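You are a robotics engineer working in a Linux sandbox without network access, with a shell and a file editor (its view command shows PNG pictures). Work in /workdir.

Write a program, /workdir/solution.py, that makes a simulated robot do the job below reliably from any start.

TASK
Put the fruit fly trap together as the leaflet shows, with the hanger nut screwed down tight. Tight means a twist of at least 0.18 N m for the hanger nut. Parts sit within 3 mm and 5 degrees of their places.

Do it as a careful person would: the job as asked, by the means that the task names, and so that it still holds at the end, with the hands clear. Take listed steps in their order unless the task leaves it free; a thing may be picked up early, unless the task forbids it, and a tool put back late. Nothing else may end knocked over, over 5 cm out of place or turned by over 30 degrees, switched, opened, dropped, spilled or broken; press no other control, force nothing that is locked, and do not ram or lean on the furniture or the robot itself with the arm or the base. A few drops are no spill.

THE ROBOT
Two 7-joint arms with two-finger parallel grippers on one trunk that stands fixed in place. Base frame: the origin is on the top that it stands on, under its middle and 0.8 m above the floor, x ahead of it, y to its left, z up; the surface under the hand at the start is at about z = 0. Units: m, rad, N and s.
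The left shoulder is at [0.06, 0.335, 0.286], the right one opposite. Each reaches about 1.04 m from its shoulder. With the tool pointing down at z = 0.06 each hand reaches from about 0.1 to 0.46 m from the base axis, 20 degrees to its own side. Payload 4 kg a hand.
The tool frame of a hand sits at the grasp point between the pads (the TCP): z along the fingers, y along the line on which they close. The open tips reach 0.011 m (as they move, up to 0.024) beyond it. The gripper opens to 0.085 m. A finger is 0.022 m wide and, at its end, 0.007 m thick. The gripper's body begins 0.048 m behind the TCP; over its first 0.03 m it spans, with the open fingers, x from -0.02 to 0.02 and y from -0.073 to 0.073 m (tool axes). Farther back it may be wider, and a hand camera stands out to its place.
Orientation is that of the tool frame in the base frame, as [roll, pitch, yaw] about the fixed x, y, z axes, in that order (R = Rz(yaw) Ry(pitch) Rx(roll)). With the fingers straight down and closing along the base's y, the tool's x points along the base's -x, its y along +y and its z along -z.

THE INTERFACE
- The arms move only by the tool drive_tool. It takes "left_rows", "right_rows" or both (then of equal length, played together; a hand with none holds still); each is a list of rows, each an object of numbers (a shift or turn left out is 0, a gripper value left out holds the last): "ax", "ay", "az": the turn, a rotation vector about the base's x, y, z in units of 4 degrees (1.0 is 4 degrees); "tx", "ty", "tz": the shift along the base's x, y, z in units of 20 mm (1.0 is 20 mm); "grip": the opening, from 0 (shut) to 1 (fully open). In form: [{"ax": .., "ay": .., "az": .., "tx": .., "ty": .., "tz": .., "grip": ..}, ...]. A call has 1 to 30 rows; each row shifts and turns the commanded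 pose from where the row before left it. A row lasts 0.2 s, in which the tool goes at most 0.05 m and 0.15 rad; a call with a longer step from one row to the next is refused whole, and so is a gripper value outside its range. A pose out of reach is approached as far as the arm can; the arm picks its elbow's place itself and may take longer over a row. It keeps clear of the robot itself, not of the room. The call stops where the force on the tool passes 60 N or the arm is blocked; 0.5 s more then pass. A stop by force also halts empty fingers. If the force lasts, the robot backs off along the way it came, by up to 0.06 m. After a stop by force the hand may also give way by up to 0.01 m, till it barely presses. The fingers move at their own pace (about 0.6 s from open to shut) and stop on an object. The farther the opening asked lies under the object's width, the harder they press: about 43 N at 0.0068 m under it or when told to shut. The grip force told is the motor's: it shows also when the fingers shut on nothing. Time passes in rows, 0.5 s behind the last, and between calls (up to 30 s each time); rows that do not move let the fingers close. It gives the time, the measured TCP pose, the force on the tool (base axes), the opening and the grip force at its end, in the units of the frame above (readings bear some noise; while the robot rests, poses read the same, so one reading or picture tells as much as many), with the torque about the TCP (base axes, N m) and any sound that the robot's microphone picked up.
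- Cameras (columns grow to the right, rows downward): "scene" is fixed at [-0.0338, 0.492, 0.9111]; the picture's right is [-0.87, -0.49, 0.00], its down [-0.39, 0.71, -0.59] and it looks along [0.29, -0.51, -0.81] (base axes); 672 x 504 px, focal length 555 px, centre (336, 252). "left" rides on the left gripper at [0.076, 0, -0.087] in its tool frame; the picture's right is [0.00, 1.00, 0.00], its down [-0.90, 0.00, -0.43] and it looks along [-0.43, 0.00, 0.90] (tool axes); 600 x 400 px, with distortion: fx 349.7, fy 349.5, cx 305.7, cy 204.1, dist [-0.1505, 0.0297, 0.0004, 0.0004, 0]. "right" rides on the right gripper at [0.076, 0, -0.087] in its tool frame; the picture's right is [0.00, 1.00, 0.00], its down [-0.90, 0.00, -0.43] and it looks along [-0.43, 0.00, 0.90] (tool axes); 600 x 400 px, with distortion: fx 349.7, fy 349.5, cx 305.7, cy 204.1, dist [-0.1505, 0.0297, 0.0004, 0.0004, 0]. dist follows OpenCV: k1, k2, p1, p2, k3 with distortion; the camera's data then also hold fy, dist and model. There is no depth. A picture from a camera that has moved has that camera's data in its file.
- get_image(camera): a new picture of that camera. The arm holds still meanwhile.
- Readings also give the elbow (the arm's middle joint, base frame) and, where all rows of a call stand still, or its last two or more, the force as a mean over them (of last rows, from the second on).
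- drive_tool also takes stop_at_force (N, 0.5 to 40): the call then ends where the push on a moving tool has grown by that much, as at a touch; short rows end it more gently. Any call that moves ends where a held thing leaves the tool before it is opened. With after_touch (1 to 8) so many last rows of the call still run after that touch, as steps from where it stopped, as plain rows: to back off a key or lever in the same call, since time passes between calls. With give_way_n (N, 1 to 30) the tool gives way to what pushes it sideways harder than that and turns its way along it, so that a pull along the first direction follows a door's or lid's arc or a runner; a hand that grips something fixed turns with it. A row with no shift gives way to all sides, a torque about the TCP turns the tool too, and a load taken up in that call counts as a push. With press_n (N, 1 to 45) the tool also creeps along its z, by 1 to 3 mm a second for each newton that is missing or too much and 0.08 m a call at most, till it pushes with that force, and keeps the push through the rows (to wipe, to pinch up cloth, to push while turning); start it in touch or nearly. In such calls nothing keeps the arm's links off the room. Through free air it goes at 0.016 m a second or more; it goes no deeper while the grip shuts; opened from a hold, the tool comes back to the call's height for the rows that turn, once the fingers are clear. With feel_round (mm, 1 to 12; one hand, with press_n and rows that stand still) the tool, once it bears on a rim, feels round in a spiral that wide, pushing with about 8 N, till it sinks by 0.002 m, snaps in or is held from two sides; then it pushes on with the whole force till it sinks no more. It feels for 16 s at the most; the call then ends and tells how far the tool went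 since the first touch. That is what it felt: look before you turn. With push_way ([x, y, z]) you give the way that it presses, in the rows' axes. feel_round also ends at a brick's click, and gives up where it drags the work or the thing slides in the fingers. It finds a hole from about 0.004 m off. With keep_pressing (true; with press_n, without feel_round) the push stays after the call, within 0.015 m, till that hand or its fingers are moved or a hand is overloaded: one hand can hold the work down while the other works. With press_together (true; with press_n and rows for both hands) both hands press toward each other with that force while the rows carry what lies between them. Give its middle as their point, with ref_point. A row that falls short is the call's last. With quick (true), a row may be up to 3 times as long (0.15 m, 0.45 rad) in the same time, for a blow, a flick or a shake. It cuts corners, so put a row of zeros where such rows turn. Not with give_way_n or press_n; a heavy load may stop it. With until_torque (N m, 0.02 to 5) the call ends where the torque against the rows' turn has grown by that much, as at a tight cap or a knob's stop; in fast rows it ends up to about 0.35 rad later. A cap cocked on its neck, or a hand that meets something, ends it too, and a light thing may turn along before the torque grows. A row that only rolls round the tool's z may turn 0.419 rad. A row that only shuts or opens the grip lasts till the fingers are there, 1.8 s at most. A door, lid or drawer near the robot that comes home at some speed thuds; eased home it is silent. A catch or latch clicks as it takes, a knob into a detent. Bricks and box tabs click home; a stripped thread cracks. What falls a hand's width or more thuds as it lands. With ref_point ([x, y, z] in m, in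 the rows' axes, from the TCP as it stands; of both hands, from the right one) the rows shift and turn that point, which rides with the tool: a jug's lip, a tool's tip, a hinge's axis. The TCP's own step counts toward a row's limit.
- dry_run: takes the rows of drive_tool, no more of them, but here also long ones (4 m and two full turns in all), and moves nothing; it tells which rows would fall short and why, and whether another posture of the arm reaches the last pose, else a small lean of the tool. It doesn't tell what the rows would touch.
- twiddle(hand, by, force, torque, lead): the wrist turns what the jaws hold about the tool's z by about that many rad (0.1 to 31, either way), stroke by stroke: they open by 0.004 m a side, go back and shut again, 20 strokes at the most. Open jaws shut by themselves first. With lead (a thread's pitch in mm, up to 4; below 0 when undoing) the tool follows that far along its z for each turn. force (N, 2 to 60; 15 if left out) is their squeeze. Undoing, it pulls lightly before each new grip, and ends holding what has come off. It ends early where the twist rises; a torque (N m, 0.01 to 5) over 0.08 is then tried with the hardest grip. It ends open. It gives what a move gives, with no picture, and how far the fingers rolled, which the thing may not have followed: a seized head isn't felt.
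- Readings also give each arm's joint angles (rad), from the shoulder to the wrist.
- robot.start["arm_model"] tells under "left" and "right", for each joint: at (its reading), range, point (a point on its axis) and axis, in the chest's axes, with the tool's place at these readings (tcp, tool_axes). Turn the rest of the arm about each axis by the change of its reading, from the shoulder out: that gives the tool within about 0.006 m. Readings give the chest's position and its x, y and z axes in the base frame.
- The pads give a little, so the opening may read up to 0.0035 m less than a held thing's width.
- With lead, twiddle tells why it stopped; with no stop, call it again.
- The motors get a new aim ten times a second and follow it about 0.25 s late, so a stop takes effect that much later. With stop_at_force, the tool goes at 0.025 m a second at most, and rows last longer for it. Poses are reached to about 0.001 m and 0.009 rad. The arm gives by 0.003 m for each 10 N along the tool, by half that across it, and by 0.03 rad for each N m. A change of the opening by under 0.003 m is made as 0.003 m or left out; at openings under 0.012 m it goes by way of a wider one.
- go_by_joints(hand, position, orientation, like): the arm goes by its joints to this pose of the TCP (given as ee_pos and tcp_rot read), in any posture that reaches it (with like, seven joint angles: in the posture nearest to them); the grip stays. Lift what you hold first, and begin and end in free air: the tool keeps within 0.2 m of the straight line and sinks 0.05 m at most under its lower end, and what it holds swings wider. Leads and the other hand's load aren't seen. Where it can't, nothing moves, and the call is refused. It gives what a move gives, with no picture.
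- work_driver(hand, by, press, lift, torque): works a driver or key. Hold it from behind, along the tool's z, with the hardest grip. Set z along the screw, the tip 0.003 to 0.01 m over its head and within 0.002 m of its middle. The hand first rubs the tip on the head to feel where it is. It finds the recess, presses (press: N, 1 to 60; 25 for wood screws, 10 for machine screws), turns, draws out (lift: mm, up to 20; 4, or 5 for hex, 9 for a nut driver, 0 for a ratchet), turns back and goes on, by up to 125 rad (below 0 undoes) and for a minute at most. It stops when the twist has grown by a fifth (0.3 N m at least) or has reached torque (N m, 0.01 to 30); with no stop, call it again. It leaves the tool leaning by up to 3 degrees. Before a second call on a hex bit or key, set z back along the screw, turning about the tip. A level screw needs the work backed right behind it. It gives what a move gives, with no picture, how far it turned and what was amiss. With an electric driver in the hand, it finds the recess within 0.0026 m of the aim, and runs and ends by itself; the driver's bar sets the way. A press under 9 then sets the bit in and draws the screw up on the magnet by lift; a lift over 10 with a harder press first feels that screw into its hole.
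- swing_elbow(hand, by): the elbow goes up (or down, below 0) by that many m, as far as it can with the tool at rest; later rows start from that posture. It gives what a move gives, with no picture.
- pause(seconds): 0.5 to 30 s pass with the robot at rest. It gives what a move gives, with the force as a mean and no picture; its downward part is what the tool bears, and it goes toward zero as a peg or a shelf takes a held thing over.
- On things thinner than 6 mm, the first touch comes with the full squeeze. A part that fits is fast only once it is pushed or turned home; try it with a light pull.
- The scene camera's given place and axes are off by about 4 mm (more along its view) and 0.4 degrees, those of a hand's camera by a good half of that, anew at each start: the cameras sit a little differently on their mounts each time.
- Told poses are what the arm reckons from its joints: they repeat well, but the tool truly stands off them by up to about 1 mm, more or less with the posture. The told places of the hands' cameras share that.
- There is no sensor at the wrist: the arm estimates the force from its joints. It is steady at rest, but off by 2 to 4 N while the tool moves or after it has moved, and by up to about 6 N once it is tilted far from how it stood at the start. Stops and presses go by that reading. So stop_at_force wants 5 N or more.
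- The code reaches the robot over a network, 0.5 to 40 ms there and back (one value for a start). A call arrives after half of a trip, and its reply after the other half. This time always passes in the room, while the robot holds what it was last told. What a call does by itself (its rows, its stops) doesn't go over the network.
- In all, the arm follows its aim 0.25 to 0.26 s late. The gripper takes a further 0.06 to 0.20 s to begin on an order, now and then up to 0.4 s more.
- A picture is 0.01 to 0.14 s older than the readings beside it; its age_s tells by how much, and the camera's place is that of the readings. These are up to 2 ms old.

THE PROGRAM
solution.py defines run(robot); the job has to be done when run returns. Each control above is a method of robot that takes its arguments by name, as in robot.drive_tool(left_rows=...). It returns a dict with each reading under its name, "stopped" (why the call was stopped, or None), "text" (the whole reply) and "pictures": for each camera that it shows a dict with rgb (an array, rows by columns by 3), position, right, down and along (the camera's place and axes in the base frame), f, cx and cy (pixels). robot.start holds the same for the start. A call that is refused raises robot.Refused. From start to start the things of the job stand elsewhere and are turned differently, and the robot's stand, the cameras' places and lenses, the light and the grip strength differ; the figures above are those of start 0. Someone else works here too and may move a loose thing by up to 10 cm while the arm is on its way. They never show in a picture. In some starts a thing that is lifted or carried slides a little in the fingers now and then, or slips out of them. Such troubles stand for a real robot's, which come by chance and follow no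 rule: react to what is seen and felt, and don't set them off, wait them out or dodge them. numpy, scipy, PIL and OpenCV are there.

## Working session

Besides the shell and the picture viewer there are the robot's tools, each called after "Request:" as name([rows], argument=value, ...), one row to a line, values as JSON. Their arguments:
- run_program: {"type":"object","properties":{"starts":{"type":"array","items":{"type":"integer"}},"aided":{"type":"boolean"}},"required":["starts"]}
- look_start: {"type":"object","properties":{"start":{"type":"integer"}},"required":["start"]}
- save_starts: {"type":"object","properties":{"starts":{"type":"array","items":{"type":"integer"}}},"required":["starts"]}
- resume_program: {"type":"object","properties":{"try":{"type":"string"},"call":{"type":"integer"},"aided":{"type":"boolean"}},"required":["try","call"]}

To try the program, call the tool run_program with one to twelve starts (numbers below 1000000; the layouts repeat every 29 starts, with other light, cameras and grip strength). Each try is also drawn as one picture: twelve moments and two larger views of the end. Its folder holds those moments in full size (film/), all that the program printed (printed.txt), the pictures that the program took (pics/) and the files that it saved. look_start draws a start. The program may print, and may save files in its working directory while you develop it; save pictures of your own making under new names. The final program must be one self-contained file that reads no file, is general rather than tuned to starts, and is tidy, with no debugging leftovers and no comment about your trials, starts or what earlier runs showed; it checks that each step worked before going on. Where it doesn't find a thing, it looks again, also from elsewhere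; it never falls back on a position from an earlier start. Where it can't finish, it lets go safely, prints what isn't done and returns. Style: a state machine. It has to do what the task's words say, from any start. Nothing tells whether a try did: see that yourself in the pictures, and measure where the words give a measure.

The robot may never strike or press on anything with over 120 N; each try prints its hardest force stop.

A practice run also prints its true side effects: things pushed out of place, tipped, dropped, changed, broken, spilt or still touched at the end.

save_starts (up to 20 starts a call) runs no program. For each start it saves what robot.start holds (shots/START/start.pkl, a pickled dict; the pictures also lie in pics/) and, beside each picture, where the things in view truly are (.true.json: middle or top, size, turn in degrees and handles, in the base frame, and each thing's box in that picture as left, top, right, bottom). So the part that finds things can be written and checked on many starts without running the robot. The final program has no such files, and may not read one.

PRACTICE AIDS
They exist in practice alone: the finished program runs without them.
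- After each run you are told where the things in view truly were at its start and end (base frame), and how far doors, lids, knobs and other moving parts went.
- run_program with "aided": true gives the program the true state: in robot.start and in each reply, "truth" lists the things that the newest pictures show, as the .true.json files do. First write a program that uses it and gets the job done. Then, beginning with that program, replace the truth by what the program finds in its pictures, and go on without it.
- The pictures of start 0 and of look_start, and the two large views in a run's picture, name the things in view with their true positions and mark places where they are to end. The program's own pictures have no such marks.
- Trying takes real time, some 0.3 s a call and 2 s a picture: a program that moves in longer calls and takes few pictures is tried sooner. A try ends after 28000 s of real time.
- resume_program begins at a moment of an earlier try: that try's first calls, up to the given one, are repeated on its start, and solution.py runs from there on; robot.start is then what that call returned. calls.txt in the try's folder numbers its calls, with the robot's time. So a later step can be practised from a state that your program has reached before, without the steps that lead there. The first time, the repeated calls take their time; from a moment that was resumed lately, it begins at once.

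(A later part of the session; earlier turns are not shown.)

```bash
cd /workdir && cat src/a_geometry.py src/b_shapes.py
```

```text
"""Assembles the fruit fly trap: threads its parts onto the base's rod and screws the nut tight.

The parts are turned bodies, so each is found and measured by fitting the outline of its profile
to the edges in the hand cameras' pictures. Grips and arm postures are chosen by reach and
clearance. A state machine takes one part after the other and checks every step.
"""
import copy
import math
from collections import namedtuple
from enum import Enum

import cv2
import numpy as np
from scipy.spatial.transform import Rotation

MM = 0.001
OPEN = 0.085
UP = np.array([0.0, 0.0, 1.0])


# ---------------------------------------------------------------- geometry

class Pose(namedtuple("Pose", "p R")):
    """A frame, or an array of frames: origin p and axes as the columns of R."""

    def __matmul__(self, other):
        return Pose(self.p + (self.R @ other.p[..., None])[..., 0], self.R @ other.R)

    def inverse(self):
        back = np.swapaxes(self.R, -1, -2)
        return Pose(-(back @ self.p[..., None])[..., 0], back)

    def place(self, points):
        return points @ np.swapaxes(self.R, -1, -2) + self.p[..., None, :]

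    def at(self, height):
        return self.p + height * self.R[..., 2]

    def shifted(self, by):
        return Pose(self.p + by, self.R)

    def pick(self, index):
        return Pose(self.p[index], self.R[index])

    def near(self, other, distance, angle):
        return ((np.linalg.norm(self.p - other.p, axis=-1) < distance)
                & (np.linalg.norm(turn_between(self.R, other.R), axis=-1) < angle))

    def tilt(self):
        return math.degrees(math.acos(np.clip(self.R[2, 2], -1, 1)))


def stacked(poses):
    return Pose(np.array([pose.p for pose in poses]), np.array([pose.R for pose in poses]))


def unit(v):
    return v / np.maximum(np.linalg.norm(v, axis=-1, keepdims=True), 1e-12)


def turn(vector):
    return Rotation.from_rotvec(vector).as_matrix()


def turn_between(start, end):
    return Rotation.from_matrix(end @ np.swapaxes(start, -1, -2)).as_rotvec()


def euler(axes, *degrees):
    return Rotation.from_euler(axes, degrees, degrees=True).as_matrix().reshape(3, 3)


def hand_axes(heading, lean):
    """Tool axes with the fingers down, leaning by `lean` degrees toward the camera's side."""
    return euler("ZYX", heading, -lean, 180)


def heading_of(axes):
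    return math.degrees(math.atan2(axes[0, 1], -axes[1, 1]))


def wrapped(degrees):
    return (degrees + 180) % 360 - 180


def fingertip(opening):
    """How far the fingertips reach beyond the TCP at this opening."""
    return math.sqrt(0.0572 ** 2 - (0.0371 - (OPEN - max(opening, 0.011)) / 2) ** 2) - 0.0326


# ---------------------------------------------------------------- the parts

# How each material differs from the grey surroundings in RGB: not at all where that depends on the light.
TINTS = {
    "ground": (0, 0, 0), "red": (1, -0.5, -0.5), "green": (-0.2, 0.4, -0.2), "yellow": (0.5, 0.5, -1),
    "purple": (0.15, -0.35, 0.2), "black": (-0.3, -0.3, -0.3), "steel": (0, 0, 0), "grid": (0, 0, 0), "clear": (0, 0, 0),
}
MATERIALS = list(TINTS)
TINT_TABLE = np.array(list(TINTS.values()))

Outline = namedtuple("Outline", "points tangents tints")


class Shape:
    """A turned body, given as (material, polygon of (radius, height) in mm) sections."""

    def __init__(self, *sections, eye=None):
        self.sections, self.eye = sections, eye
        sides = [(*a, *b, MATERIALS.index(material), section) for section, (material, polygon) in enumerate(sections)
                 for a, b in zip(polygon, polygon[1:] + polygon[:1]) if a[0] or b[0]]
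        table = np.array(sides, float)
        self.r0, self.z0, self.r1, self.z1 = table[:, :4].T * MM
        self.material = table[:, 4].astype(int)
        self.material[(self.material == MATERIALS.index("grid")) & (self.r0 == self.r1)] = MATERIALS.index("black")
        self.solid = self.material != MATERIALS.index("clear")
        self.slope = np.arctan2(self.z1 - self.z0, self.r1 - self.r0)
        self.radius = self.r0.max()
        self.height = (eye[0] + eye[1] + eye[2]) * MM if eye else self.z0.max()
        rings = [(r, z, m, s, a) for r, z, m, s in zip(self.r0, self.z0, self.material, table[:, 5]) if r > 0
                 for a in np.linspace(0, 2 * np.pi, int(np.clip(1500 * r, 14, 56)), endpoint=False)]
        r, z, self.ring_material, self.ring_section, angle = np.array(rings).T
        self.ring_points = np.column_stack([r * np.cos(angle), r * np.sin(angle), z])
        self.ring_tangents = np.column_stack([-np.sin(angle), np.cos(angle), 0 * z])

    def raised(self, height):
        return [(material, [(r, z + height / MM) for r, z in polygon]) for material, polygon in self.sections]

    def _hits(self, eye, rays):
        """For each ray, the distance to the first opaque side and that side's index (-1: none)."""
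        rise = self.z1 - self.z0
        flat = np.abs(rise) < 1e-9
        k = (self.r1 - self.r0) / np.where(flat, 1, rise)
        dx, dy, dz = rays.T[:, :, None]
        r_eye = self.r0 + k * (eye[2] - self.z0)
        a = dx * dx + dy * dy - (k * dz) ** 2
        b = eye[0] * dx + eye[1] * dy - r_eye * k * dz
        c = eye[0] ** 2 + eye[1] ** 2 - r_eye ** 2
        with np.errstate(invalid="ignore", divide="ignore"):
            root = np.sqrt(b * b - a * c)
            t = np.where(flat, (self.z0 - eye[2]) / dz, [(-b - root) / a, (-b + root) / a])
            share = np.where(flat, (np.hypot(eye[0] + t * dx, eye[1] + t * dy) - self.r0) / (self.r1 - self.r0),
                             (eye[2] + t * dz - self.z0) / rise)
            t = np.where((t > 0) & (share >= 0) & (share <= 1) & self.solid, t, np.inf).min(0)
        distance = t.min(1)
        return distance, np.where(np.isfinite(distance), t.argmin(1), -1)

    def _flanks(self, eye):
        """Points on the lines along which the cylinders and cones turn away from the eye."""
        found = [np.empty((0, 7))]
        for r0, z0, r1, z1, material in zip(self.r0, self.z0, self.r1, self.z1, self.material):
            if abs(z1 - z0) < 6 * MM:
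                continue
            cosine = (r0 + (r1 - r0) * (eye[2] - z0) / (z1 - z0)) / max(math.hypot(*eye[:2]), 1e-9)
            if abs(cosine) < 0.97:
                count = int(min(abs(z1 - z0) / (3 * MM), 16) * math.hypot(*unit(eye)[:2])) + 2
                share = (np.arange(count)[:, None] + 0.5) / count
                for angle in math.atan2(eye[1], eye[0]) + np.array([-1, 1]) * math.acos(cosine):
                    a, b = (np.array([r * math.cos(angle), r * math.sin(angle), z]) for r, z in ((r0, z0), (r1, z1)))
                    found.append(np.c_[a + share * (b - a), np.tile([*unit(b - a), material], (count, 1))])
        return np.vstack(found)

    def _eye_outline(self, eye):
        """Both edges of the ring that stands on the nut in its x-z plane."""
        height, radius, wire = np.array(self.eye) * MM
        angle = np.radians(np.arange(-30, 211, 12))
        middle = np.column_stack([radius * np.cos(angle), 0 * angle, height + radius * np.sin(angle)])
        along = np.column_stack([-np.sin(angle), 0 * angle, np.cos(angle)])
        side = unit(np.cross(middle - eye, along))
        points, along = np.vstack([middle - wire * side, middle + wire * side]), np.vstack([along, -along])
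        distance, behind = self._hits(eye, unit(points - eye))
        gaps = np.linalg.norm(np.cross(middle[None] - eye, unit(points - eye)[:, None]), axis=2).min(1)
        seen = (distance > np.linalg.norm(points - eye, axis=1)) & (gaps > 0.8 * wire)
        tints = np.where(behind[:, None] < 0, TINTS["black"], 0.0)
        return points[seen], along[seen], tints[seen]

    def outline(self, eye):
        """The edges seen from the eye (in the body's frame), with the change of tint across each."""
        flanks = self._flanks(eye)
        points, tangents = np.vstack([self.ring_points, flanks[:, :3]]), np.vstack([self.ring_tangents, flanks[:, 3:6]])
        clear = np.r_[self.ring_material, flanks[:, 6]] == MATERIALS.index("clear")
        side = 0.2 * MM * unit(np.cross(points - eye, tangents))
        (far_a, a), (far_b, b) = (self._hits(eye, unit(points + s * side - eye)) for s in (-1, 1))
        seen = np.maximum(far_a, far_b) > np.linalg.norm(points - eye, axis=1) - MM
        material_a, material_b = (np.where(i < 0, 0, self.material[i]) for i in (a, b))
        alike = (material_a == material_b) & ((a < 0) | (np.abs(np.sin(self.slope[a] - self.slope[b])) < 0.2))
        tints = np.where(clear[:, None], 0.0, TINT_TABLE[material_b] - TINT_TABLE[material_a])
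        keep = seen & (clear | ~alike)
        parts = [(points[keep], tangents[keep], tints[keep])] + ([self._eye_outline(eye)] if self.eye else [])
        points, tangents, tints = (np.vstack(column) for column in zip(*parts))
        return Outline(points, tangents, unit(tints))


def tube(inner, outer, bottom, top):
    return [(inner, bottom), (outer, bottom), (outer, top), (inner, top)]


# A way to hold a part: the hand's lean from the part's axis (degrees), the height on the part and
# the distance from its axis of the point held, how far behind the fingertips that point lies,
# the part's width there, and the opening with which the fingers go round it.
Grip = namedtuple("Grip", "lean height aside depth width opening")

# How a part shows from above: its colour or pattern, at which height and between which radii,
# and the support that its outline needs to be believed where it lies about, and on its seat.
Cue = namedtuple("Cue", "kind level inner outer sure seated")

# seat: the height of its foot above the base's when it is in place.  tilts: how it may come to rest.
# grips: those with which it can go onto the rod.  handling: those with which it can only be moved
# or stood up.  short: how far above its seat the hand stops lowering it.
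Part = namedtuple("Part", "name shape seat cue tilts grips handling short two_ended", defaults=((), (), 0.0, False))


def grips(leans, *millimetres):
    return tuple(Grip(lean, *np.array(millimetres) * MM) for lean in leans)


BASE = Part("base",
            Shape(("red", [(0, 0), (48.9, 0), (48.9, 35.5), (46.3, 35.5), (46.3, 29.5), (42.3, 29.5), (41, 3), (9, 3),
                           (9, 16), (0, 16)]), ("steel", tube(0, 3.7, 16, 157))),
            0.0, Cue("red", 0.025, 0, 0.049, 0.45, 0.27), (0,))
STRAINER = Part("strainer disc",
                Shape(("grid", tube(4.3, 10.3, 0, 24)),
                      *(("grid", tube(r - 1.3, r + 1.3, 0, 2.6)) for r in (16.2, 23.6, 31.1, 38.7))),
                0.016, Cue("rings", 0.002, 0.013, 0.041, 0.3, 0.33), (0, 14),
                grips((37, 46), 21, 0, 10, 20.5, 40), grips((18, 0, -18), 18, 0, 8, 20.5, 40), 0.004)
HOLDER = Part("lure holder",
              Shape(("yellow", [(4.4, 0), (20.7, 0), (20.7, 20), (17.8, 20), (17.8, 2.8), (4.4, 2.8)])),
              0.040, Cue("yellow", 0.012, 0, 0.021, 0.45, 0.35), (0, 35, 90, 145, 180),
              grips((37, 46, 55), 16, 0, 9, 42, 60),
              grips((18, 0, -18, -35, 70, 90, 110), 14, 0, 7, 42, 60) + grips((128, 145, 180, 215), 6, 0, 7, 42, 60))
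RING = Part("lure ring", Shape(("purple", [(4.3, 0), (14.2, 0), (15, 0.8), (15, 31.2), (14.2, 32), (4.3, 32)])),
            0.043, Cue("purple", 0.018, 0, 0.017, 0.36, 0.38), (0, 45, 90),
            grips((37, 46, 55), 27, 0, 8, 29.5, 48), grips((18, 0, -18, -35, 68, 90, -60), 22, 0, 6, 29.5, 48), 0.007, True)
SLEEVE = Part("sleeve", Shape(("clear", tube(41.8, 44.4, 0, 68))),
              0.030, Cue("rings", 0.068, 0.040, 0.046, 0.36, 0.53), (0, 10),
              grips((22,), 58, 43.6, 9, 4.5, 22) + grips((22,), 58, -43.6, 9, 4.5, 22),
              grips((0,), 58, 43.6, 9, 4.5, 22) + grips((0,), 58, -43.6, 9, 4.5, 22), two_ended=True)
PLATE = Part("entry plate",
             Shape(("red", [(4.3, 0), (41, 0), (41, 7.5), (48, 7.5), (48, 9), (12.6, 9), (12.6, 32), (4.3, 32)])),
             0.092, Cue("red", 0.010, 0, 0.048, 0.5, 0.45), (0, 12),
             grips((37, 46), 28, 0, 10, 25, 44), grips((18, 0, -18), 25, 0, 8, 25, 44))
SHIELD = Part("rain shield",
              Shape(("green", [(4.3, 14), (55, 0), (57.8, 0), (57.8, 2.2), (11.6, 16.2), (11.6, 36), (4.3, 36)])),
              0.110, Cue("green", 0.008, 0, 0.058, 0.35, 0.35), (0, 10),
              grips((37, 46), 33, 0, 10, 24.5, 44), grips((18, 0, -18), 31, 0, 8, 24.5, 44))
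NUT = Part("hanger nut",
           Shape(("black", [(4, 0), (13.9, 0), (13.9, 16), (12, 17.8), (0, 17.8), (0, 12), (4, 12)]), eye=(26, 8.5, 2.3)),
           0.146, Cue("dark", 0.014, 0, 0.016, 0.52, 0.4), (0, 90), grips((0,), 27, 0, 8, 4.8, 38),
           grips((55, 64, -26, -35), 14.5, 0, 6, 27.4, 45) + grips((90, 120, 145, -60, -90, -125), 9, 0, 5, 27.4, 45), 0.007)
ORDER = (STRAINER, HOLDER, RING, SLEEVE, PLATE, SHIELD, NUT)
```

```bash
cd /workdir && cat src/c_vision.py src/d_find.py
```

```text
# ---------------------------------------------------------------- seeing

# A finger as boxes: half thickness, from and to outward of its pad, from and to behind its tip.
FINGER_BOXES = np.array([(12, -0.5, 9.5, 45, -1.5), (12, 0, 16, 45, 10), (15, 0, 25, 62, 37), (12, 15, 38, 90, 45),
                         (12, 30, 58, 95, 52), (21, -1, 22, 95, 52)]) * MM


def told_camera(picture):
    return Pose(np.array(picture["position"]), np.column_stack([picture[k] for k in ("right", "down", "along")]))


class Sight:
    """What a hand's camera takes in from one place, with its own fingers in the way."""

    def __init__(self, picture, camera, hand, opening):
        self.picture, self.camera, self.hand, self.opening = picture, camera, hand, opening
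        self.focal = np.array([picture["f"], picture.get("fy", picture["f"])])
        self.centre = np.array([picture["cx"], picture["cy"]]) - 0.5
        self.lens = np.array(picture.get("dist", np.zeros(5)), float)
        self.size = np.array(picture["rgb"].shape[1::-1])
        self.hidden = np.zeros(self.size[::-1], np.uint8)

    def without(self, things):
        """The same sight, less the parts of the picture that these (shape, pose) pairs cover."""
        rest = copy.copy(self)
        rest.hidden = self.hidden.copy()
        for shape, pose in things:
            pixels = self.project(pose.place(shape.ring_points)).astype(np.int32)
            for section in np.unique(shape.ring_section[shape.ring_material != MATERIALS.index("clear")]):
                hull = cv2.convexHull(pixels[shape.ring_section == section])
                cv2.fillConvexPoly(rest.hidden, hull, 1)
                cv2.polylines(rest.hidden, [hull], True, 1, 8)
        return rest

    def project(self, points):
        seen = (points - self.camera.p) @ self.camera.R
        x, y = np.moveaxis(seen[..., :2] / np.maximum(seen[..., 2:], 0.01), -1, 0)
        k1, k2, p1, p2, k3 = self.lens
        r2 = np.minimum(x * x + y * y, 2.0)
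        gain = 1 + r2 * (k1 + r2 * (k2 + r2 * k3))
        bent = [x * gain + 2 * p1 * x * y + p2 * (r2 + 2 * x * x), y * gain + p1 * (r2 + 2 * y * y) + 2 * p2 * x * y]
        return np.stack(bent, -1) * self.focal + self.centre

    def shows(self, points):
        """Which points lie in the picture and not behind a finger."""
        pixels = self.project(points)
        seen = ((pixels > 4) & (pixels < self.size - 5)).all(-1) & (sample(self.hidden, pixels) == 0)
        eye, ends = (self.camera.p - self.hand.p) @ self.hand.R, (points - self.hand.p) @ self.hand.R
        half, tip = self.opening / 2, fingertip(self.opening)
        for side in (-1, 1):
            for thick, inner, outer, back, front in FINGER_BOXES:
                box = np.array([(-thick, side * (half + inner), tip - back), (thick, side * (half + outer), tip - front)])
                with np.errstate(divide="ignore", invalid="ignore"):
                    a, b = ((corner - eye) / (ends - eye) for corner in box)
                seen &= np.minimum(a, b).max(-1) > np.minimum(np.maximum(a, b).min(-1), 1.05)
        return seen

    def edges_of(self, shape, pose):
        """The shape's visible edge points, their normals in the picture and the tints across them."""
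        outline = shape.outline((self.camera.p - pose.p) @ pose.R)
        points = pose.place(outline.points)
        seen = self.shows(points)
        along = unit(self.project(points + 1e-4 * outline.tangents @ pose.R.T) - self.project(points))
        return outline.points[seen], (along[:, ::-1] * (-1, 1))[seen], outline.tints[seen]


class View(Sight):
    """A sight with its picture."""

    def __init__(self, picture, camera, hand, opening):
        super().__init__(picture, camera, hand, opening)
        rgb = picture["rgb"].astype(np.float32)
        cast = np.median((rgb[::4, ::4] + 1) / (rgb[::4, ::4].mean(2, keepdims=True) + 1), axis=(0, 1))
        self.smooth = cv2.GaussianBlur(rgb / np.clip(cast, 0.9, 1.1), (0, 0), 0.7)
        self.lifted = 20 * np.sqrt(self.smooth + 5)

    def contrast(self, pixels, normals, tints, reach):
        """The expected kind of colour step across each edge point, in grey levels."""
        a, b = (sample(self.lifted, pixels + s * reach * normals) for s in (-1, 1))
        step = b - a
        plain = 0.6 * np.linalg.norm(step, axis=-1)
        return np.where(tints.any(-1), np.maximum((step * tints).sum(-1), 0), plain)


def sample(image, pixels):
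    grid = pixels.reshape(-1, pixels.shape[-2], 2).astype(np.float32)
    values = cv2.remap(image, grid, None, cv2.INTER_LINEAR, borderMode=cv2.BORDER_REPLICATE)
    return values.reshape(pixels.shape[:-1] + image.shape[2:])


def strength(contrast):
    return contrast ** 2 / (contrast ** 2 + 7.0 ** 2)


def nearest_edges(view, pixels, normals, tints, spread):
    """Along each normal, the distance to the likeliest edge and that edge's strength."""
    offsets = np.arange(-2.5 * spread - 1, 2.5 * spread + 1.01, 0.5)
    line = pixels[:, None] + offsets[:, None] * normals[:, None]
    sideways = (normals[:, ::-1] * (-1, 1))[:, None]
    profile = sum(view.contrast(line + s * sideways, normals[:, None], tints[:, None], 0.9) for s in (-1, 0, 1)) / 3
    before, here, after = profile[:, :-2], profile[:, 1:-1], profile[:, 2:]
    merit = np.sqrt(here) * ((here >= before) & (here > after)) * np.exp(-0.5 * (offsets[1:-1] / spread) ** 2)
    best = np.arange(len(pixels)), merit.argmax(1)
    fraction = 0.25 * (before - after)[best] / np.minimum((before - 2 * here + after)[best], -1e-6)
    return offsets[1:-1][best[1]] + np.clip(fraction, -0.25, 0.25), strength(here[best]) * (merit[best] > 0)


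# support: the share of the outline that has an edge under it.  evidence: also grows with the
# outline's length.  mount: how the camera sits off its told place, where that was left free.
Fit = namedtuple("Fit", "pose support evidence mount", defaults=(None,))
NOTHING = Fit(None, 0.0, -np.inf)


def fit(views, shape, pose, slack, frame=np.eye(3), spreads=(4, 3, 2, 1.5, 1, 1)):
    """Moves the pose till the outline lies on the pictures' edges.

    slack gives how far it may be off: three shifts (m) and three turns (degrees) in `frame`,
    and after them, to calibrate the camera, the same for its mount.
    """
    scale = np.reshape(slack, (-1, 2, 3)) * [[1], [math.pi / 180]]
    count, pivot = scale.size, pose.at(shape.height / 2)

    def moved(change):
        (shift, spin), *mount = scale * change.reshape(scale.shape)
        spin = turn(frame @ spin)
        return (Pose(pivot + frame @ shift + spin @ (pose.p - pivot), spin @ pose.R),
                *(Pose(shift, turn(spin)) for shift, spin in mount))

    def apparent(view, poses, mounts=None):
        return poses if mounts is None else view.camera @ (view.camera @ mounts).inverse() @ poses

    change = np.zeros(count)
    for spread in spreads:
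        found = []
        trials = [stacked(poses) for poses in zip(*map(moved, change + 0.01 * np.eye(count + 1, count, -1)))]
        for view in views:
            poses = apparent(view, *trials)
            points, normals, tints = view.edges_of(shape, poses.pick(0))
            if len(points):
                pixels = view.project(poses.place(points))
                slopes = ((pixels[1:] - pixels[0]) * normals).sum(-1).T / 0.01
                found.append(np.column_stack([*nearest_edges(view, pixels[0], normals, tints, spread),
                                              np.where(tints.any(1), 1.0, 0.5), slopes]))
        if sum(map(len, found)) < 15:
            return NOTHING._replace(pose=pose)
        found = np.vstack(found)
        (offsets, strengths, worth), slopes = found[:, :3].T, found[:, 3:]
        step = np.zeros(count)
        for _ in range(4):
            agree = strengths * worth / (1 + ((offsets - slopes @ step) / (0.6 * spread)) ** 2) ** 2
            weighted = slopes.T * agree * 300 * len(views) / worth.sum() / spread
            step = np.linalg.solve(weighted @ slopes + np.eye(count), weighted @ offsets - change)
        change += step
    backed = strengths * np.exp(-0.5 * (offsets - slopes @ step) ** 2)
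    best, *mount = moved(change)
    return Fit(best, np.average(backed, weights=worth), worth @ (backed - 0.3), *mount)


# ---------------------------------------------------------------- finding

CELL = 0.0015


def shift_grid(across, step, axes=np.eye(3)[:2]):
    line = np.arange(-math.ceil(across / step), math.ceil(across / step) + 1) * step
    return np.stack(np.meshgrid(line, line), -1).reshape(-1, 2) @ axes


def scan(views, shape, pose, across, axes=np.eye(3)[:2]):
    """The best of the places near this pose, the turn left as it is."""
    pixel = min(np.linalg.norm(pose.p - view.camera.p) / view.focal[0] for view in views)
    shifts, supports = shift_grid(across, 2.2 * pixel, axes), []
    for view in views:
        points, normals, tints = view.edges_of(shape, pose)
        if len(points) >= 15:
            thinned = slice(None, None, len(points) // 200 + 1)
            pixels = view.project(pose.place(points[thinned]) + shifts[:, None])
            contrast = view.contrast(pixels, normals[thinned], tints[thinned], 1.5)
            supports.append(np.average(strength(contrast / 2), 1, np.where(tints[thinned].any(1), 1.0, 0.5)))
    if not supports:
        return NOTHING._replace(pose=pose)
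    support = np.mean(supports, 0)
    return Fit(pose.shifted(shifts[support.argmax()]), support.max(), 0.0)


def ring_kernel(inner, outer):
    reach = math.ceil(outer / CELL)
    x, y = np.mgrid[-reach:reach + 1, -reach:reach + 1] * CELL
    ring = (np.hypot(x, y) >= inner) & (np.hypot(x, y) <= outer)
    return (ring / ring.sum()).astype(np.float32), np.arctan2(y, x).astype(np.float32)


def cue_map(rgb, seen, cue):
    """How much each cell of a picture from straight above looks like the middle of a part."""
    grey = rgb.mean(2)
    if cue.kind == "rings":
        dx, dy = (cv2.Sobel(grey, cv2.CV_32F, *order, scale=0.25) for order in ((0, 1), (1, 0)))
        edge, way = strength(np.hypot(dx, dy)) * seen, 2 * np.arctan2(dy, dx)
        ring, bearing = ring_kernel(cue.inner, cue.outer)
        return 2 * sum(cv2.filter2D(edge * wave(way), -1, ring * wave(2 * bearing)) for wave in (np.cos, np.sin))
    if cue.kind == "dark":
        level = np.log(grey + 10)
        disc = (ring_kernel(0, 1.5 * cue.outer)[0] > 0).astype(np.uint8)
        likely = np.clip(cv2.morphologyEx(level, cv2.MORPH_BLACKHAT, disc) / 0.7, 0, 1.3)
    else:
        chroma = rgb - grey[..., None]
        hue = unit(chroma) @ unit(np.array(TINTS[cue.kind]) - np.mean(TINTS[cue.kind]))
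        likely = np.clip((hue - 0.75) / 0.15, 0, 1) * np.clip(np.linalg.norm(chroma, axis=2) / (grey + 30) / 0.12 - 0.5, 0, 1)
    return cv2.GaussianBlur((likely * seen).astype(np.float32), (0, 0), 0.5 * cue.outer / CELL)


def likely_places(views, cue, bench, low, high):
    """A few places between these corners where the cue is strongest."""
    xs, ys = (np.arange(a - 0.04, b + 0.04, CELL) for a, b in zip(low, high))
    cells = np.stack(np.meshgrid(xs, ys, [BOARD_TOP + cue.level], indexing="ij"), -1)[:, :, 0]
    seen = [cv2.resize(view.shows(cells[::3, ::3]).astype(np.float32), cells.shape[1::-1]) for view in views]
    heat = sum(cue_map(sample(view.smooth, view.project(cells)), mask, cue) for view, mask in zip(views, seen))
    heat /= np.maximum(cv2.GaussianBlur(sum(seen), (0, 0), 0.5 * cue.outer / CELL), 1)
    peaks = (heat == cv2.dilate(heat, np.ones((15, 15)))) & (heat > 0.2)
    peaks &= ((cells[..., :2] > low) & (cells[..., :2] < high)).all(-1)
    peaks[peaks] = bench.may_hold(cells[peaks])
    order = np.argsort(-heat[peaks])[:4]
    return cells[peaks][order[heat[peaks][order] > 0.5 * heat[peaks].max(initial=0)]]


def resting(shape, axes, xy, level):
    """The pose in which a shape with these axes rests on the level, its middle over xy."""
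    middle = axes[:, 2] * shape.height / 2
    return Pose(np.r_[xy[:2] - middle[:2], level - (shape.ring_points @ axes[2]).min()], axes)


def resting_axes(part):
    """The ways in which a part may lie about."""
    for tilt in part.tilts:
        ends = 180 if part.two_ended and tilt == 90 else 360
        for bearing in range(0, ends, 15 if tilt == 90 else 45) if tilt % 180 else (0,):
            for spin in range(0, 180, 60 if tilt else 30) if part.shape.eye else (0,):
                yield euler("ZYZ", bearing, tilt, spin)


def measure(views, part, pose, bench):
    """Fits a part freely, and again on its foot or flank where it may well rest like that."""
    spin = 20 if part.shape.eye else 0.01
    tilt = 8 if len(part.tilts) > 1 else 0.3
    free = fit(views, part.shape, pose, (0.004, 0.004, 0.004, tilt, tilt, spin), pose.R)
    middle, now = free.pose.at(part.shape.height / 2), free.pose.tilt()
    rest = 90 * round(now / 90)
    if abs(rest - now) > 20:
        return free
    hinge = unit(np.cross(UP, free.pose.R[:, 2]))
    rested = resting(part.shape, turn(hinge * math.radians(rest - now)) @ free.pose.R, middle, bench.level(middle))
    if rest == 90:
        frame = np.column_stack([rested.R[:, 2], np.cross(UP, rested.R[:, 2]), UP])
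        flat = fit(views, part.shape, rested, (0.004, 0.004, 0.0003, spin, 0.1, 8), frame)
    else:
        flat = fit(views, part.shape, rested, (0.004, 0.004, 0.0003, 0.01, 0.01, spin))
    return flat if flat.support > 0.8 * free.support else free


def examine(views, part, place, bench):
    """The best account of the part at about this place, however it may lie."""
    views = [view for view in views if view.shows(place + shift_grid(part.shape.radius, 0.005)).mean() > 0.4]
    if not views:
        return NOTHING
    tried, ray = [], place - np.mean([view.camera.p for view in views], 0)
    for axes in resting_axes(part):
        pose = resting(part.shape, axes, place, bench.level(place))
        slip = ray * (pose.at(part.cue.level)[2] - place[2]) / ray[2]
        tried.append(scan(views, part.shape, pose.shifted(slip * (1, 1, 0)), 0.014))
    chosen = [tried[0]] + sorted(tried[1:], key=lambda found: -found.support)[:6]
    fits = [measure(views, part, found.pose, bench) for found in chosen]
    best = max(fits, key=lambda found: found.support * (1.1 if found.pose.tilt() % 90 < 1 or found.pose.tilt() % 90 > 89 else 1))
    share = max(view.shows(best.pose.place(part.shape.ring_points)).mean() for view in views)
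    return best._replace(support=best.support * min(share / 0.7, 1) * (1 if len(views) > 1 else 0.85))


def search(views, part, bench, low, high):
    """The best account of the part anywhere between these corners."""
    fits = (examine(views, part, place, bench) for place in likely_places(views, part.cue, bench, low, high))
    return max(fits, key=lambda found: found.support, default=NOTHING)


def board_middle(views, guess):
    """Where the board's outline, dark against the bench, fits best near this guess."""
    middle, shifts = np.r_[guess[:2], BOARD_TOP], np.arange(-0.11, 0.11, 0.002)
    for axis in (0, 1):
        across, along = np.eye(3)[axis], np.eye(3)[1 - axis]
        lines = middle + np.linspace(-0.9, 0.9, 40)[:, None] * BOARD_HALF[1 - axis] * along + shifts[:, None, None] * across
        score = np.zeros(len(shifts))
        for view in views:
            for side in (-1, 1):
                inner, outer = (lines + side * (BOARD_HALF[axis] + gap) * across for gap in (-0.004, 0.004))
                dark, light = (np.log(sample(view.smooth, view.project(line)).mean(-1) + 10) for line in (inner, outer))
                score += (np.clip(light - dark, 0, 0.4) * view.shows(inner) * view.shows(outer)).sum(1)
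        middle += across * np.average(shifts, weights=score >= 0.9 * score.max())
    return middle[:2]
```

```bash
cd /workdir && cat src/e_arm.py src/f_bench.py
```

```text
# ---------------------------------------------------------------- the arms

class Trouble(Exception):
    """A step did not come off."""


class Chain:
    """One arm's kinematics, worked out for many postures at once."""

    def __init__(self, model, chest):
        self.rest, self.limits = np.array(model["at"]), np.array(model["range"])
        self.points, self.axes = np.array(model["point"]) + chest, unit(np.array(model["axis"]))
        self.tool = Pose(np.array(model["tcp"]) + chest, np.array(model["tool_axes"]).T)
        self.shoulder = np.r_[self.points[0, :2], self.points[1, 2]]
        self.upper, self.fore = (np.linalg.norm(self.points[i + 2] - self.points[i]) for i in (1, 3))
        self.hand = (self.tool.p - self.points[5]) @ self.tool.R[:, 2]
        self.sense = np.sign(self.axes[0, 2])

    def forward(self, joints):
        """The tool's poses, and the joints' points and axes."""
        frame, points, axes = Pose(np.zeros(3), np.eye(3)), [], []
        for point, axis, angle in zip(self.points, self.axes, (joints - self.rest).T):
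            spin = turn(angle[:, None] * axis)
            frame = frame @ Pose(point - spin @ point, spin)
            points.append(frame.p + frame.R @ point)
            axes.append(frame.R @ axis)
        return frame @ self.tool, np.stack(points, 1), np.stack(axes, 1)

    def _guess(self, goals):
        """Postures with the elbow straight up over the line from shoulder to wrist."""
        span = goals.at(-self.hand) - self.shoulder
        length = np.clip(np.linalg.norm(span, axis=1), 0.25, self.upper + self.fore - 0.01)
        bearing = np.arctan2(span[:, 1], span[:, 0])
        raised = np.arccos((self.upper ** 2 + length ** 2 - self.fore ** 2) / (2 * self.upper * length))
        joints = np.zeros((len(span), 7))
        joints[:, 0] = self.sense * bearing
        joints[:, 1] = np.arccos(unit(span)[:, 2]) - raised
        joints[:, 3] = np.arccos((length ** 2 - self.upper ** 2 - self.fore ** 2) / (2 * self.upper * self.fore))
        joints[:, 5] = 0.7
        heading = np.arctan2(goals.R[:, 0, 1], -goals.R[:, 1, 1])
        joints[:, 6] = self.sense * np.radians(wrapped(np.degrees(heading - bearing)))
        return joints

    def solve(self, goals, guess=None):
        """Postures for these tool poses, and the strain of each (inf where out of reach)."""
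        joints = self._guess(goals) if guess is None else guess.copy()
        middle, half = self.limits.mean(1), np.diff(self.limits).ravel() / 2
        for iteration in range(36):
            tool, points, axes = self.forward(joints)
            miss = np.c_[goals.p - tool.p, 0.3 * turn_between(tool.R, goals.R)]
            columns = np.concatenate([np.cross(axes, tool.p[:, None] - points), 0.3 * axes], 2)
            rows = np.swapaxes(columns, 1, 2)
            wish = -0.3 * ((joints - middle) / half) ** 7
            wish[:, :3] += 0.6 * np.cross(axes[:, :3], points[:, 3:4] - points[:, :3])[..., 2]
            wish *= iteration < 26
            left = miss[..., None] - rows @ wish[..., None]
            step = wish + (columns @ np.linalg.solve(rows @ columns + 2e-4 * np.eye(6), left))[..., 0]
            step *= np.minimum(1, 0.4 / np.abs(step).max(1, keepdims=True).clip(1e-9))
            joints = np.clip(joints + step, self.limits[:, 0] + 0.08, self.limits[:, 1] - 0.08)
        strain = (((joints - middle) / (0.92 * half)) ** 10).sum(1) + 10 * np.maximum(0.45 - points[:, 3, 2], 0)
        strain += 1.5 * np.exp(-(joints[:, 5] / 0.4) ** 2)
        return joints, np.where(np.linalg.norm(miss, axis=1) < 0.002, strain, np.inf)


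class Arm:
    """One arm with its gripper and camera. `aim` is the pose last ordered, `pose` the one measured."""

    TRAVEL_HEIGHT = 0.265

    def __init__(self, robot, name):
        self.robot, self.name = robot, name
        self.chain = Chain(robot.start["arm_model"][name], np.array(robot.start["chest position"]))
        self._read(robot.start)
        self.aim, self.mount_error = self.pose, Pose(np.zeros(3), np.eye(3))
        self.mount = self.pose.inverse() @ told_camera(robot.start["pictures"][name])
        self.side = np.sign(self.chain.shoulder[1])
        self.parking = Pose(np.array([0.18, 0.55 * self.side, 0.36]), hand_axes(0, 0))

    @property
    def parked(self):
        return np.linalg.norm(self.pose.p - self.parking.p) < 0.01

    def _read(self, reply):
        told = {key[len(self.name) + 1:]: value for key, value in reply.items() if key.startswith(self.name + "_")}
        self.pose = Pose(np.array(told["ee_pos"]), Rotation.from_euler("xyz", told["tcp_rot"]).as_matrix())
        self.joints, self.opening = np.array(told["joint angles"]), told["opening"]
        self.force, self.torque = np.array(told["contact_force"]), np.array(told["torque"])

    def drive(self, rows, **options):
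        """Plays rows; tells why they were stopped, or None."""
        for first in range(0, len(rows), 30):
            reply = self.robot.drive_tool(**{self.name + "_rows": rows[first:first + 30]}, **options)
            self._read(reply)
            if reply["stopped"] or "press_n" in options:
                self.aim = self.pose
            if reply["stopped"]:
                return reply["stopped"]
        return None

    def slide(self, *goals, step=0.04, **options):
        """Goes through the poses in straight lines; tells why it was stopped, or None."""
        rows = []
        for goal in goals:
            shift, spin = goal.p - self.aim.p, turn_between(self.aim.R, goal.R)
            count = max(math.ceil(max(np.linalg.norm(shift) / step, np.linalg.norm(spin) / 0.13)), 1)
            rows += [row(shift / count, spin / count)] * count
            self.aim = goal
        stopped = self.drive(rows + [{}], **options)
        if not stopped and not self.pose.near(self.aim, 0.005, 0.05):
            self.aim = self.pose
            raise Trouble(f"the {self.name} arm fell short of its goal")
        return stopped

    def reach(self, *goals, **options):
        """As slide, where nothing may get in the way."""
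        stopped = self.slide(*goals, **options)
        if stopped:
            raise Trouble(f"the {self.name} arm was stopped: {stopped}")

    def lower(self, distance, step=0.005):
        """Goes straight down till it touches something; tells whether it did."""
        return bool(self.slide(self.aim.shifted(-distance * UP), step=step, stop_at_force=6))

    def twist(self, degrees, press, **options):
        """Turns clockwise about the vertical while pressing down; tells why it was stopped, or None."""
        count = math.ceil(degrees / 10)
        return self.drive([row(np.zeros(3), -math.radians(degrees / count) * UP)] * count + [{}], press_n=press, **options)

    def high(self, pose):
        return pose.shifted(max(self.TRAVEL_HEIGHT - pose.p[2], 0) * UP)

    def rise(self):
        if self.aim.p[2] < self.TRAVEL_HEIGHT - 0.005:
            self.reach(self.high(self.aim))

    def swing(self, goal, posture):
        """Goes by the joints into this posture, or by rows that turn the hand the same way round."""
        try:
            self._read(self.robot.go_by_joints(hand=self.name, position=goal.p.tolist(), like=posture.tolist(),
                                               orientation=Rotation.from_matrix(goal.R).as_euler("xyz").tolist()))
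            self.aim = goal if np.linalg.norm(self.pose.p - goal.p) < 0.003 else self.pose
        except self.robot.Refused:
            share = np.linspace(0, 1, 9)[1:-1, None]
            swept = self.chain.forward(self.joints + share * (posture - self.joints))[0].R
            self.reach(*map(Pose, self.aim.p + share * (goal.p - self.aim.p), swept), goal)

    def grip(self, opening):
        self.drive([{"grip": opening / OPEN}])

    def holds(self, grip):
        return -0.0035 < self.opening - grip.width < 0.0025

    def look(self):
        picture = self.robot.get_image(camera=self.name)["pictures"][self.name]
        return View(picture, told_camera(picture) @ self.mount_error, self.pose, self.opening)

    def facing(self, target, height, axes, pixel):
        """The hand's pose at this height that puts the target at this place in the picture (in focal lengths)."""
        ray, start = axes @ self.mount.R @ np.r_[pixel, 1], target - axes @ self.mount.p
        return Pose(start + ray * (height - start[..., 2:]) / ray[..., 2:], axes)


def row(shift, spin):
    values = np.r_[shift / 0.02, np.degrees(spin) / 4]
    return dict(zip(("tx", "ty", "tz", "ax", "ay", "az"), values.tolist()))


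# ---------------------------------------------------------------- the work place

BOARD_HALF, BOARD_TOP = np.array([0.095, 0.38]), 0.015
# Upright keep-out cylinders as (x, y, radius, top): the robot's own posts in the base frame, and
# what stands round the board (grow bag, plant, scoop, sack), from the board's middle.
POSTS = np.array([(0.06, 0.33, 0.052, 0.4), (0.06, -0.33, 0.052, 0.4), (0.0, 0.0, 0.07, 1.0)])
ROUND_BOARD = np.array([(-0.156, 0.581, 0.168, 0.25), (0.265, 0.566, 0.18, 0.55), (0.05, -0.5, 0.1, 0.045),
                        (0.37, -0.23, 0.2, 0.22), (0.45, -0.25, 0.17, 0.48)])


def hand_balls(opening):
    """Balls (x, y, z, radius) that fill the gripper, its camera and the wrist."""
    half, tip = opening / 2, fingertip(opening)
    pairs = [(x, half + 0.0035, tip - 0.0035, 0.0035) for x in (-0.0075, 0.0075)]
    pairs += [(x, half + 0.005, tip - 0.02, 0.006) for x in (-0.006, 0.006)]
    pairs += [(0, half + 0.013, tip - 0.042, 0.015), (0, half / 2 + 0.036, -0.05, 0.02), (0, 0.025, -0.075, 0.025),
              (0.081, 0.008, -0.097, 0.024), (0.055, 0.025, -0.155, 0.025)]
    singles = [(0, 0, -0.115, 0.04), (0.05, 0, -0.115, 0.02)] + [(0, 0, z, 0.05) for z in (-0.16, -0.21, -0.26, -0.31)]
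    return np.array(pairs + [(x, -y, z, r) for x, y, z, r in pairs] + singles)


def columns_round(shape, pose):
    """Upright cylinders (x, y, radius, top) that enclose a posed shape."""
    points = pose.place(np.vstack([shape.ring_points, [0, 0, shape.height]]))
    found = []
    for top in np.unique(np.ceil(points[:, 2] / 0.004)) * 0.004:
        layer = points[points[:, 2] > top - 0.004, :2]
        middle = (layer.min(0) + layer.max(0)) / 2
        found.append((*middle, max(np.linalg.norm(layer - middle, axis=1).max(), 0.004), top))
    return np.array(found)


class Bench:
    """The board, and the room that the things on and round it leave for a hand."""

    def __init__(self):
        self.board = np.array([0.26, 0.08])
        self.things, self.decoys = {}, []

    def trap(self):
        return self.things[BASE.name][1]

    def on_rod(self, pose):
        return np.linalg.norm((pose.p - self.trap().p)[:2]) < 0.015

    def others(self, part):
        return [thing for name, thing in self.things.items() if name != part.name]

    def extent(self):
        """The corners of the area in which parts are looked for."""
        return np.array([0.02, self.board[1] - 0.52]), self.board + (BOARD_HALF[0] - 0.005, 0.52)

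    def lookouts(self, side):
        """Spots to look at that cover one side of that area: two on the board, and two before it."""
        return self.board + np.array([(-0.03, 0.14), (-0.03, 0.33), (-0.14, 0.27), (-0.14, 0.05)]) * (1, side)

    def may_hold(self, places):
        """Which of these places are neither a post's nor known to deceive."""
        barred = np.vstack([POSTS[:, :3], *self.decoys])
        return (np.linalg.norm(places[:, None, :2] - barred[:, :2], axis=-1) > barred[:, 2]).all(1)

    def level(self, xy):
        """The height of what bears a thing here."""
        return np.where((np.abs(xy[..., :2] - self.board) < BOARD_HALF).all(-1), BOARD_TOP, 0.0)

    def columns(self, without):
        loose = [columns_round(*thing) for name, thing in self.things.items() if name not in without]
        return np.vstack([POSTS, ROUND_BOARD + np.r_[self.board, 0, 0], *loose])

    def room(self, centres, radii, without=()):
        """The least gap between each set of balls and the things, the board and bench aside."""
        columns = self.columns(without)
        aside = np.linalg.norm(centres[..., None, :2] - columns[:, :2], axis=-1) - columns[:, 2]
        above = centres[..., None, 2] - columns[:, 3]
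        gaps = np.hypot(np.maximum(aside, 0), np.maximum(above, 0)).min(-1)
        leaflet = self.board[0] + BOARD_HALF[0] + np.maximum(0.7 * centres[..., 2] - 0.016, 0.008)
        return (np.minimum(gaps, 0.82 * (leaflet - centres[..., 0])) - radii).min(-1)

    def headroom(self, centres, radii):
        """The least gap between each set of balls and the board or the bench."""
        aside = np.linalg.norm(np.maximum(np.abs(centres[..., :2] - self.board) - BOARD_HALF, 0), axis=-1)
        over_board = np.hypot(aside, np.maximum(centres[..., 2] - BOARD_TOP, 0))
        return (np.minimum(over_board, centres[..., 2]) - radii).min(-1)

    def cost(self, arm, hands, openings, without=(), rises=(0.0,)):
        """How awkward each pose of the hand is; inf where it does not fit or cannot be reached."""
        balls = np.unique(np.vstack([hand_balls(opening) for opening in openings]), axis=0)
        centres = hands.place(balls[:, :3])
        room = self.room(centres, balls[:, 3], without)
        fits = (room > 0.002) & (self.headroom(centres, balls[:, 3]) > 0.001)
        cost = np.where(fits, 60 * np.maximum(0.025 - room, 0), np.inf)
        joints = None
        for rise in rises if fits.any() else ():
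            joints, strain = arm.chain.solve(hands.pick(fits).shifted(rise * UP), joints)
            cost[fits] += strain / len(rises)
        return cost
```

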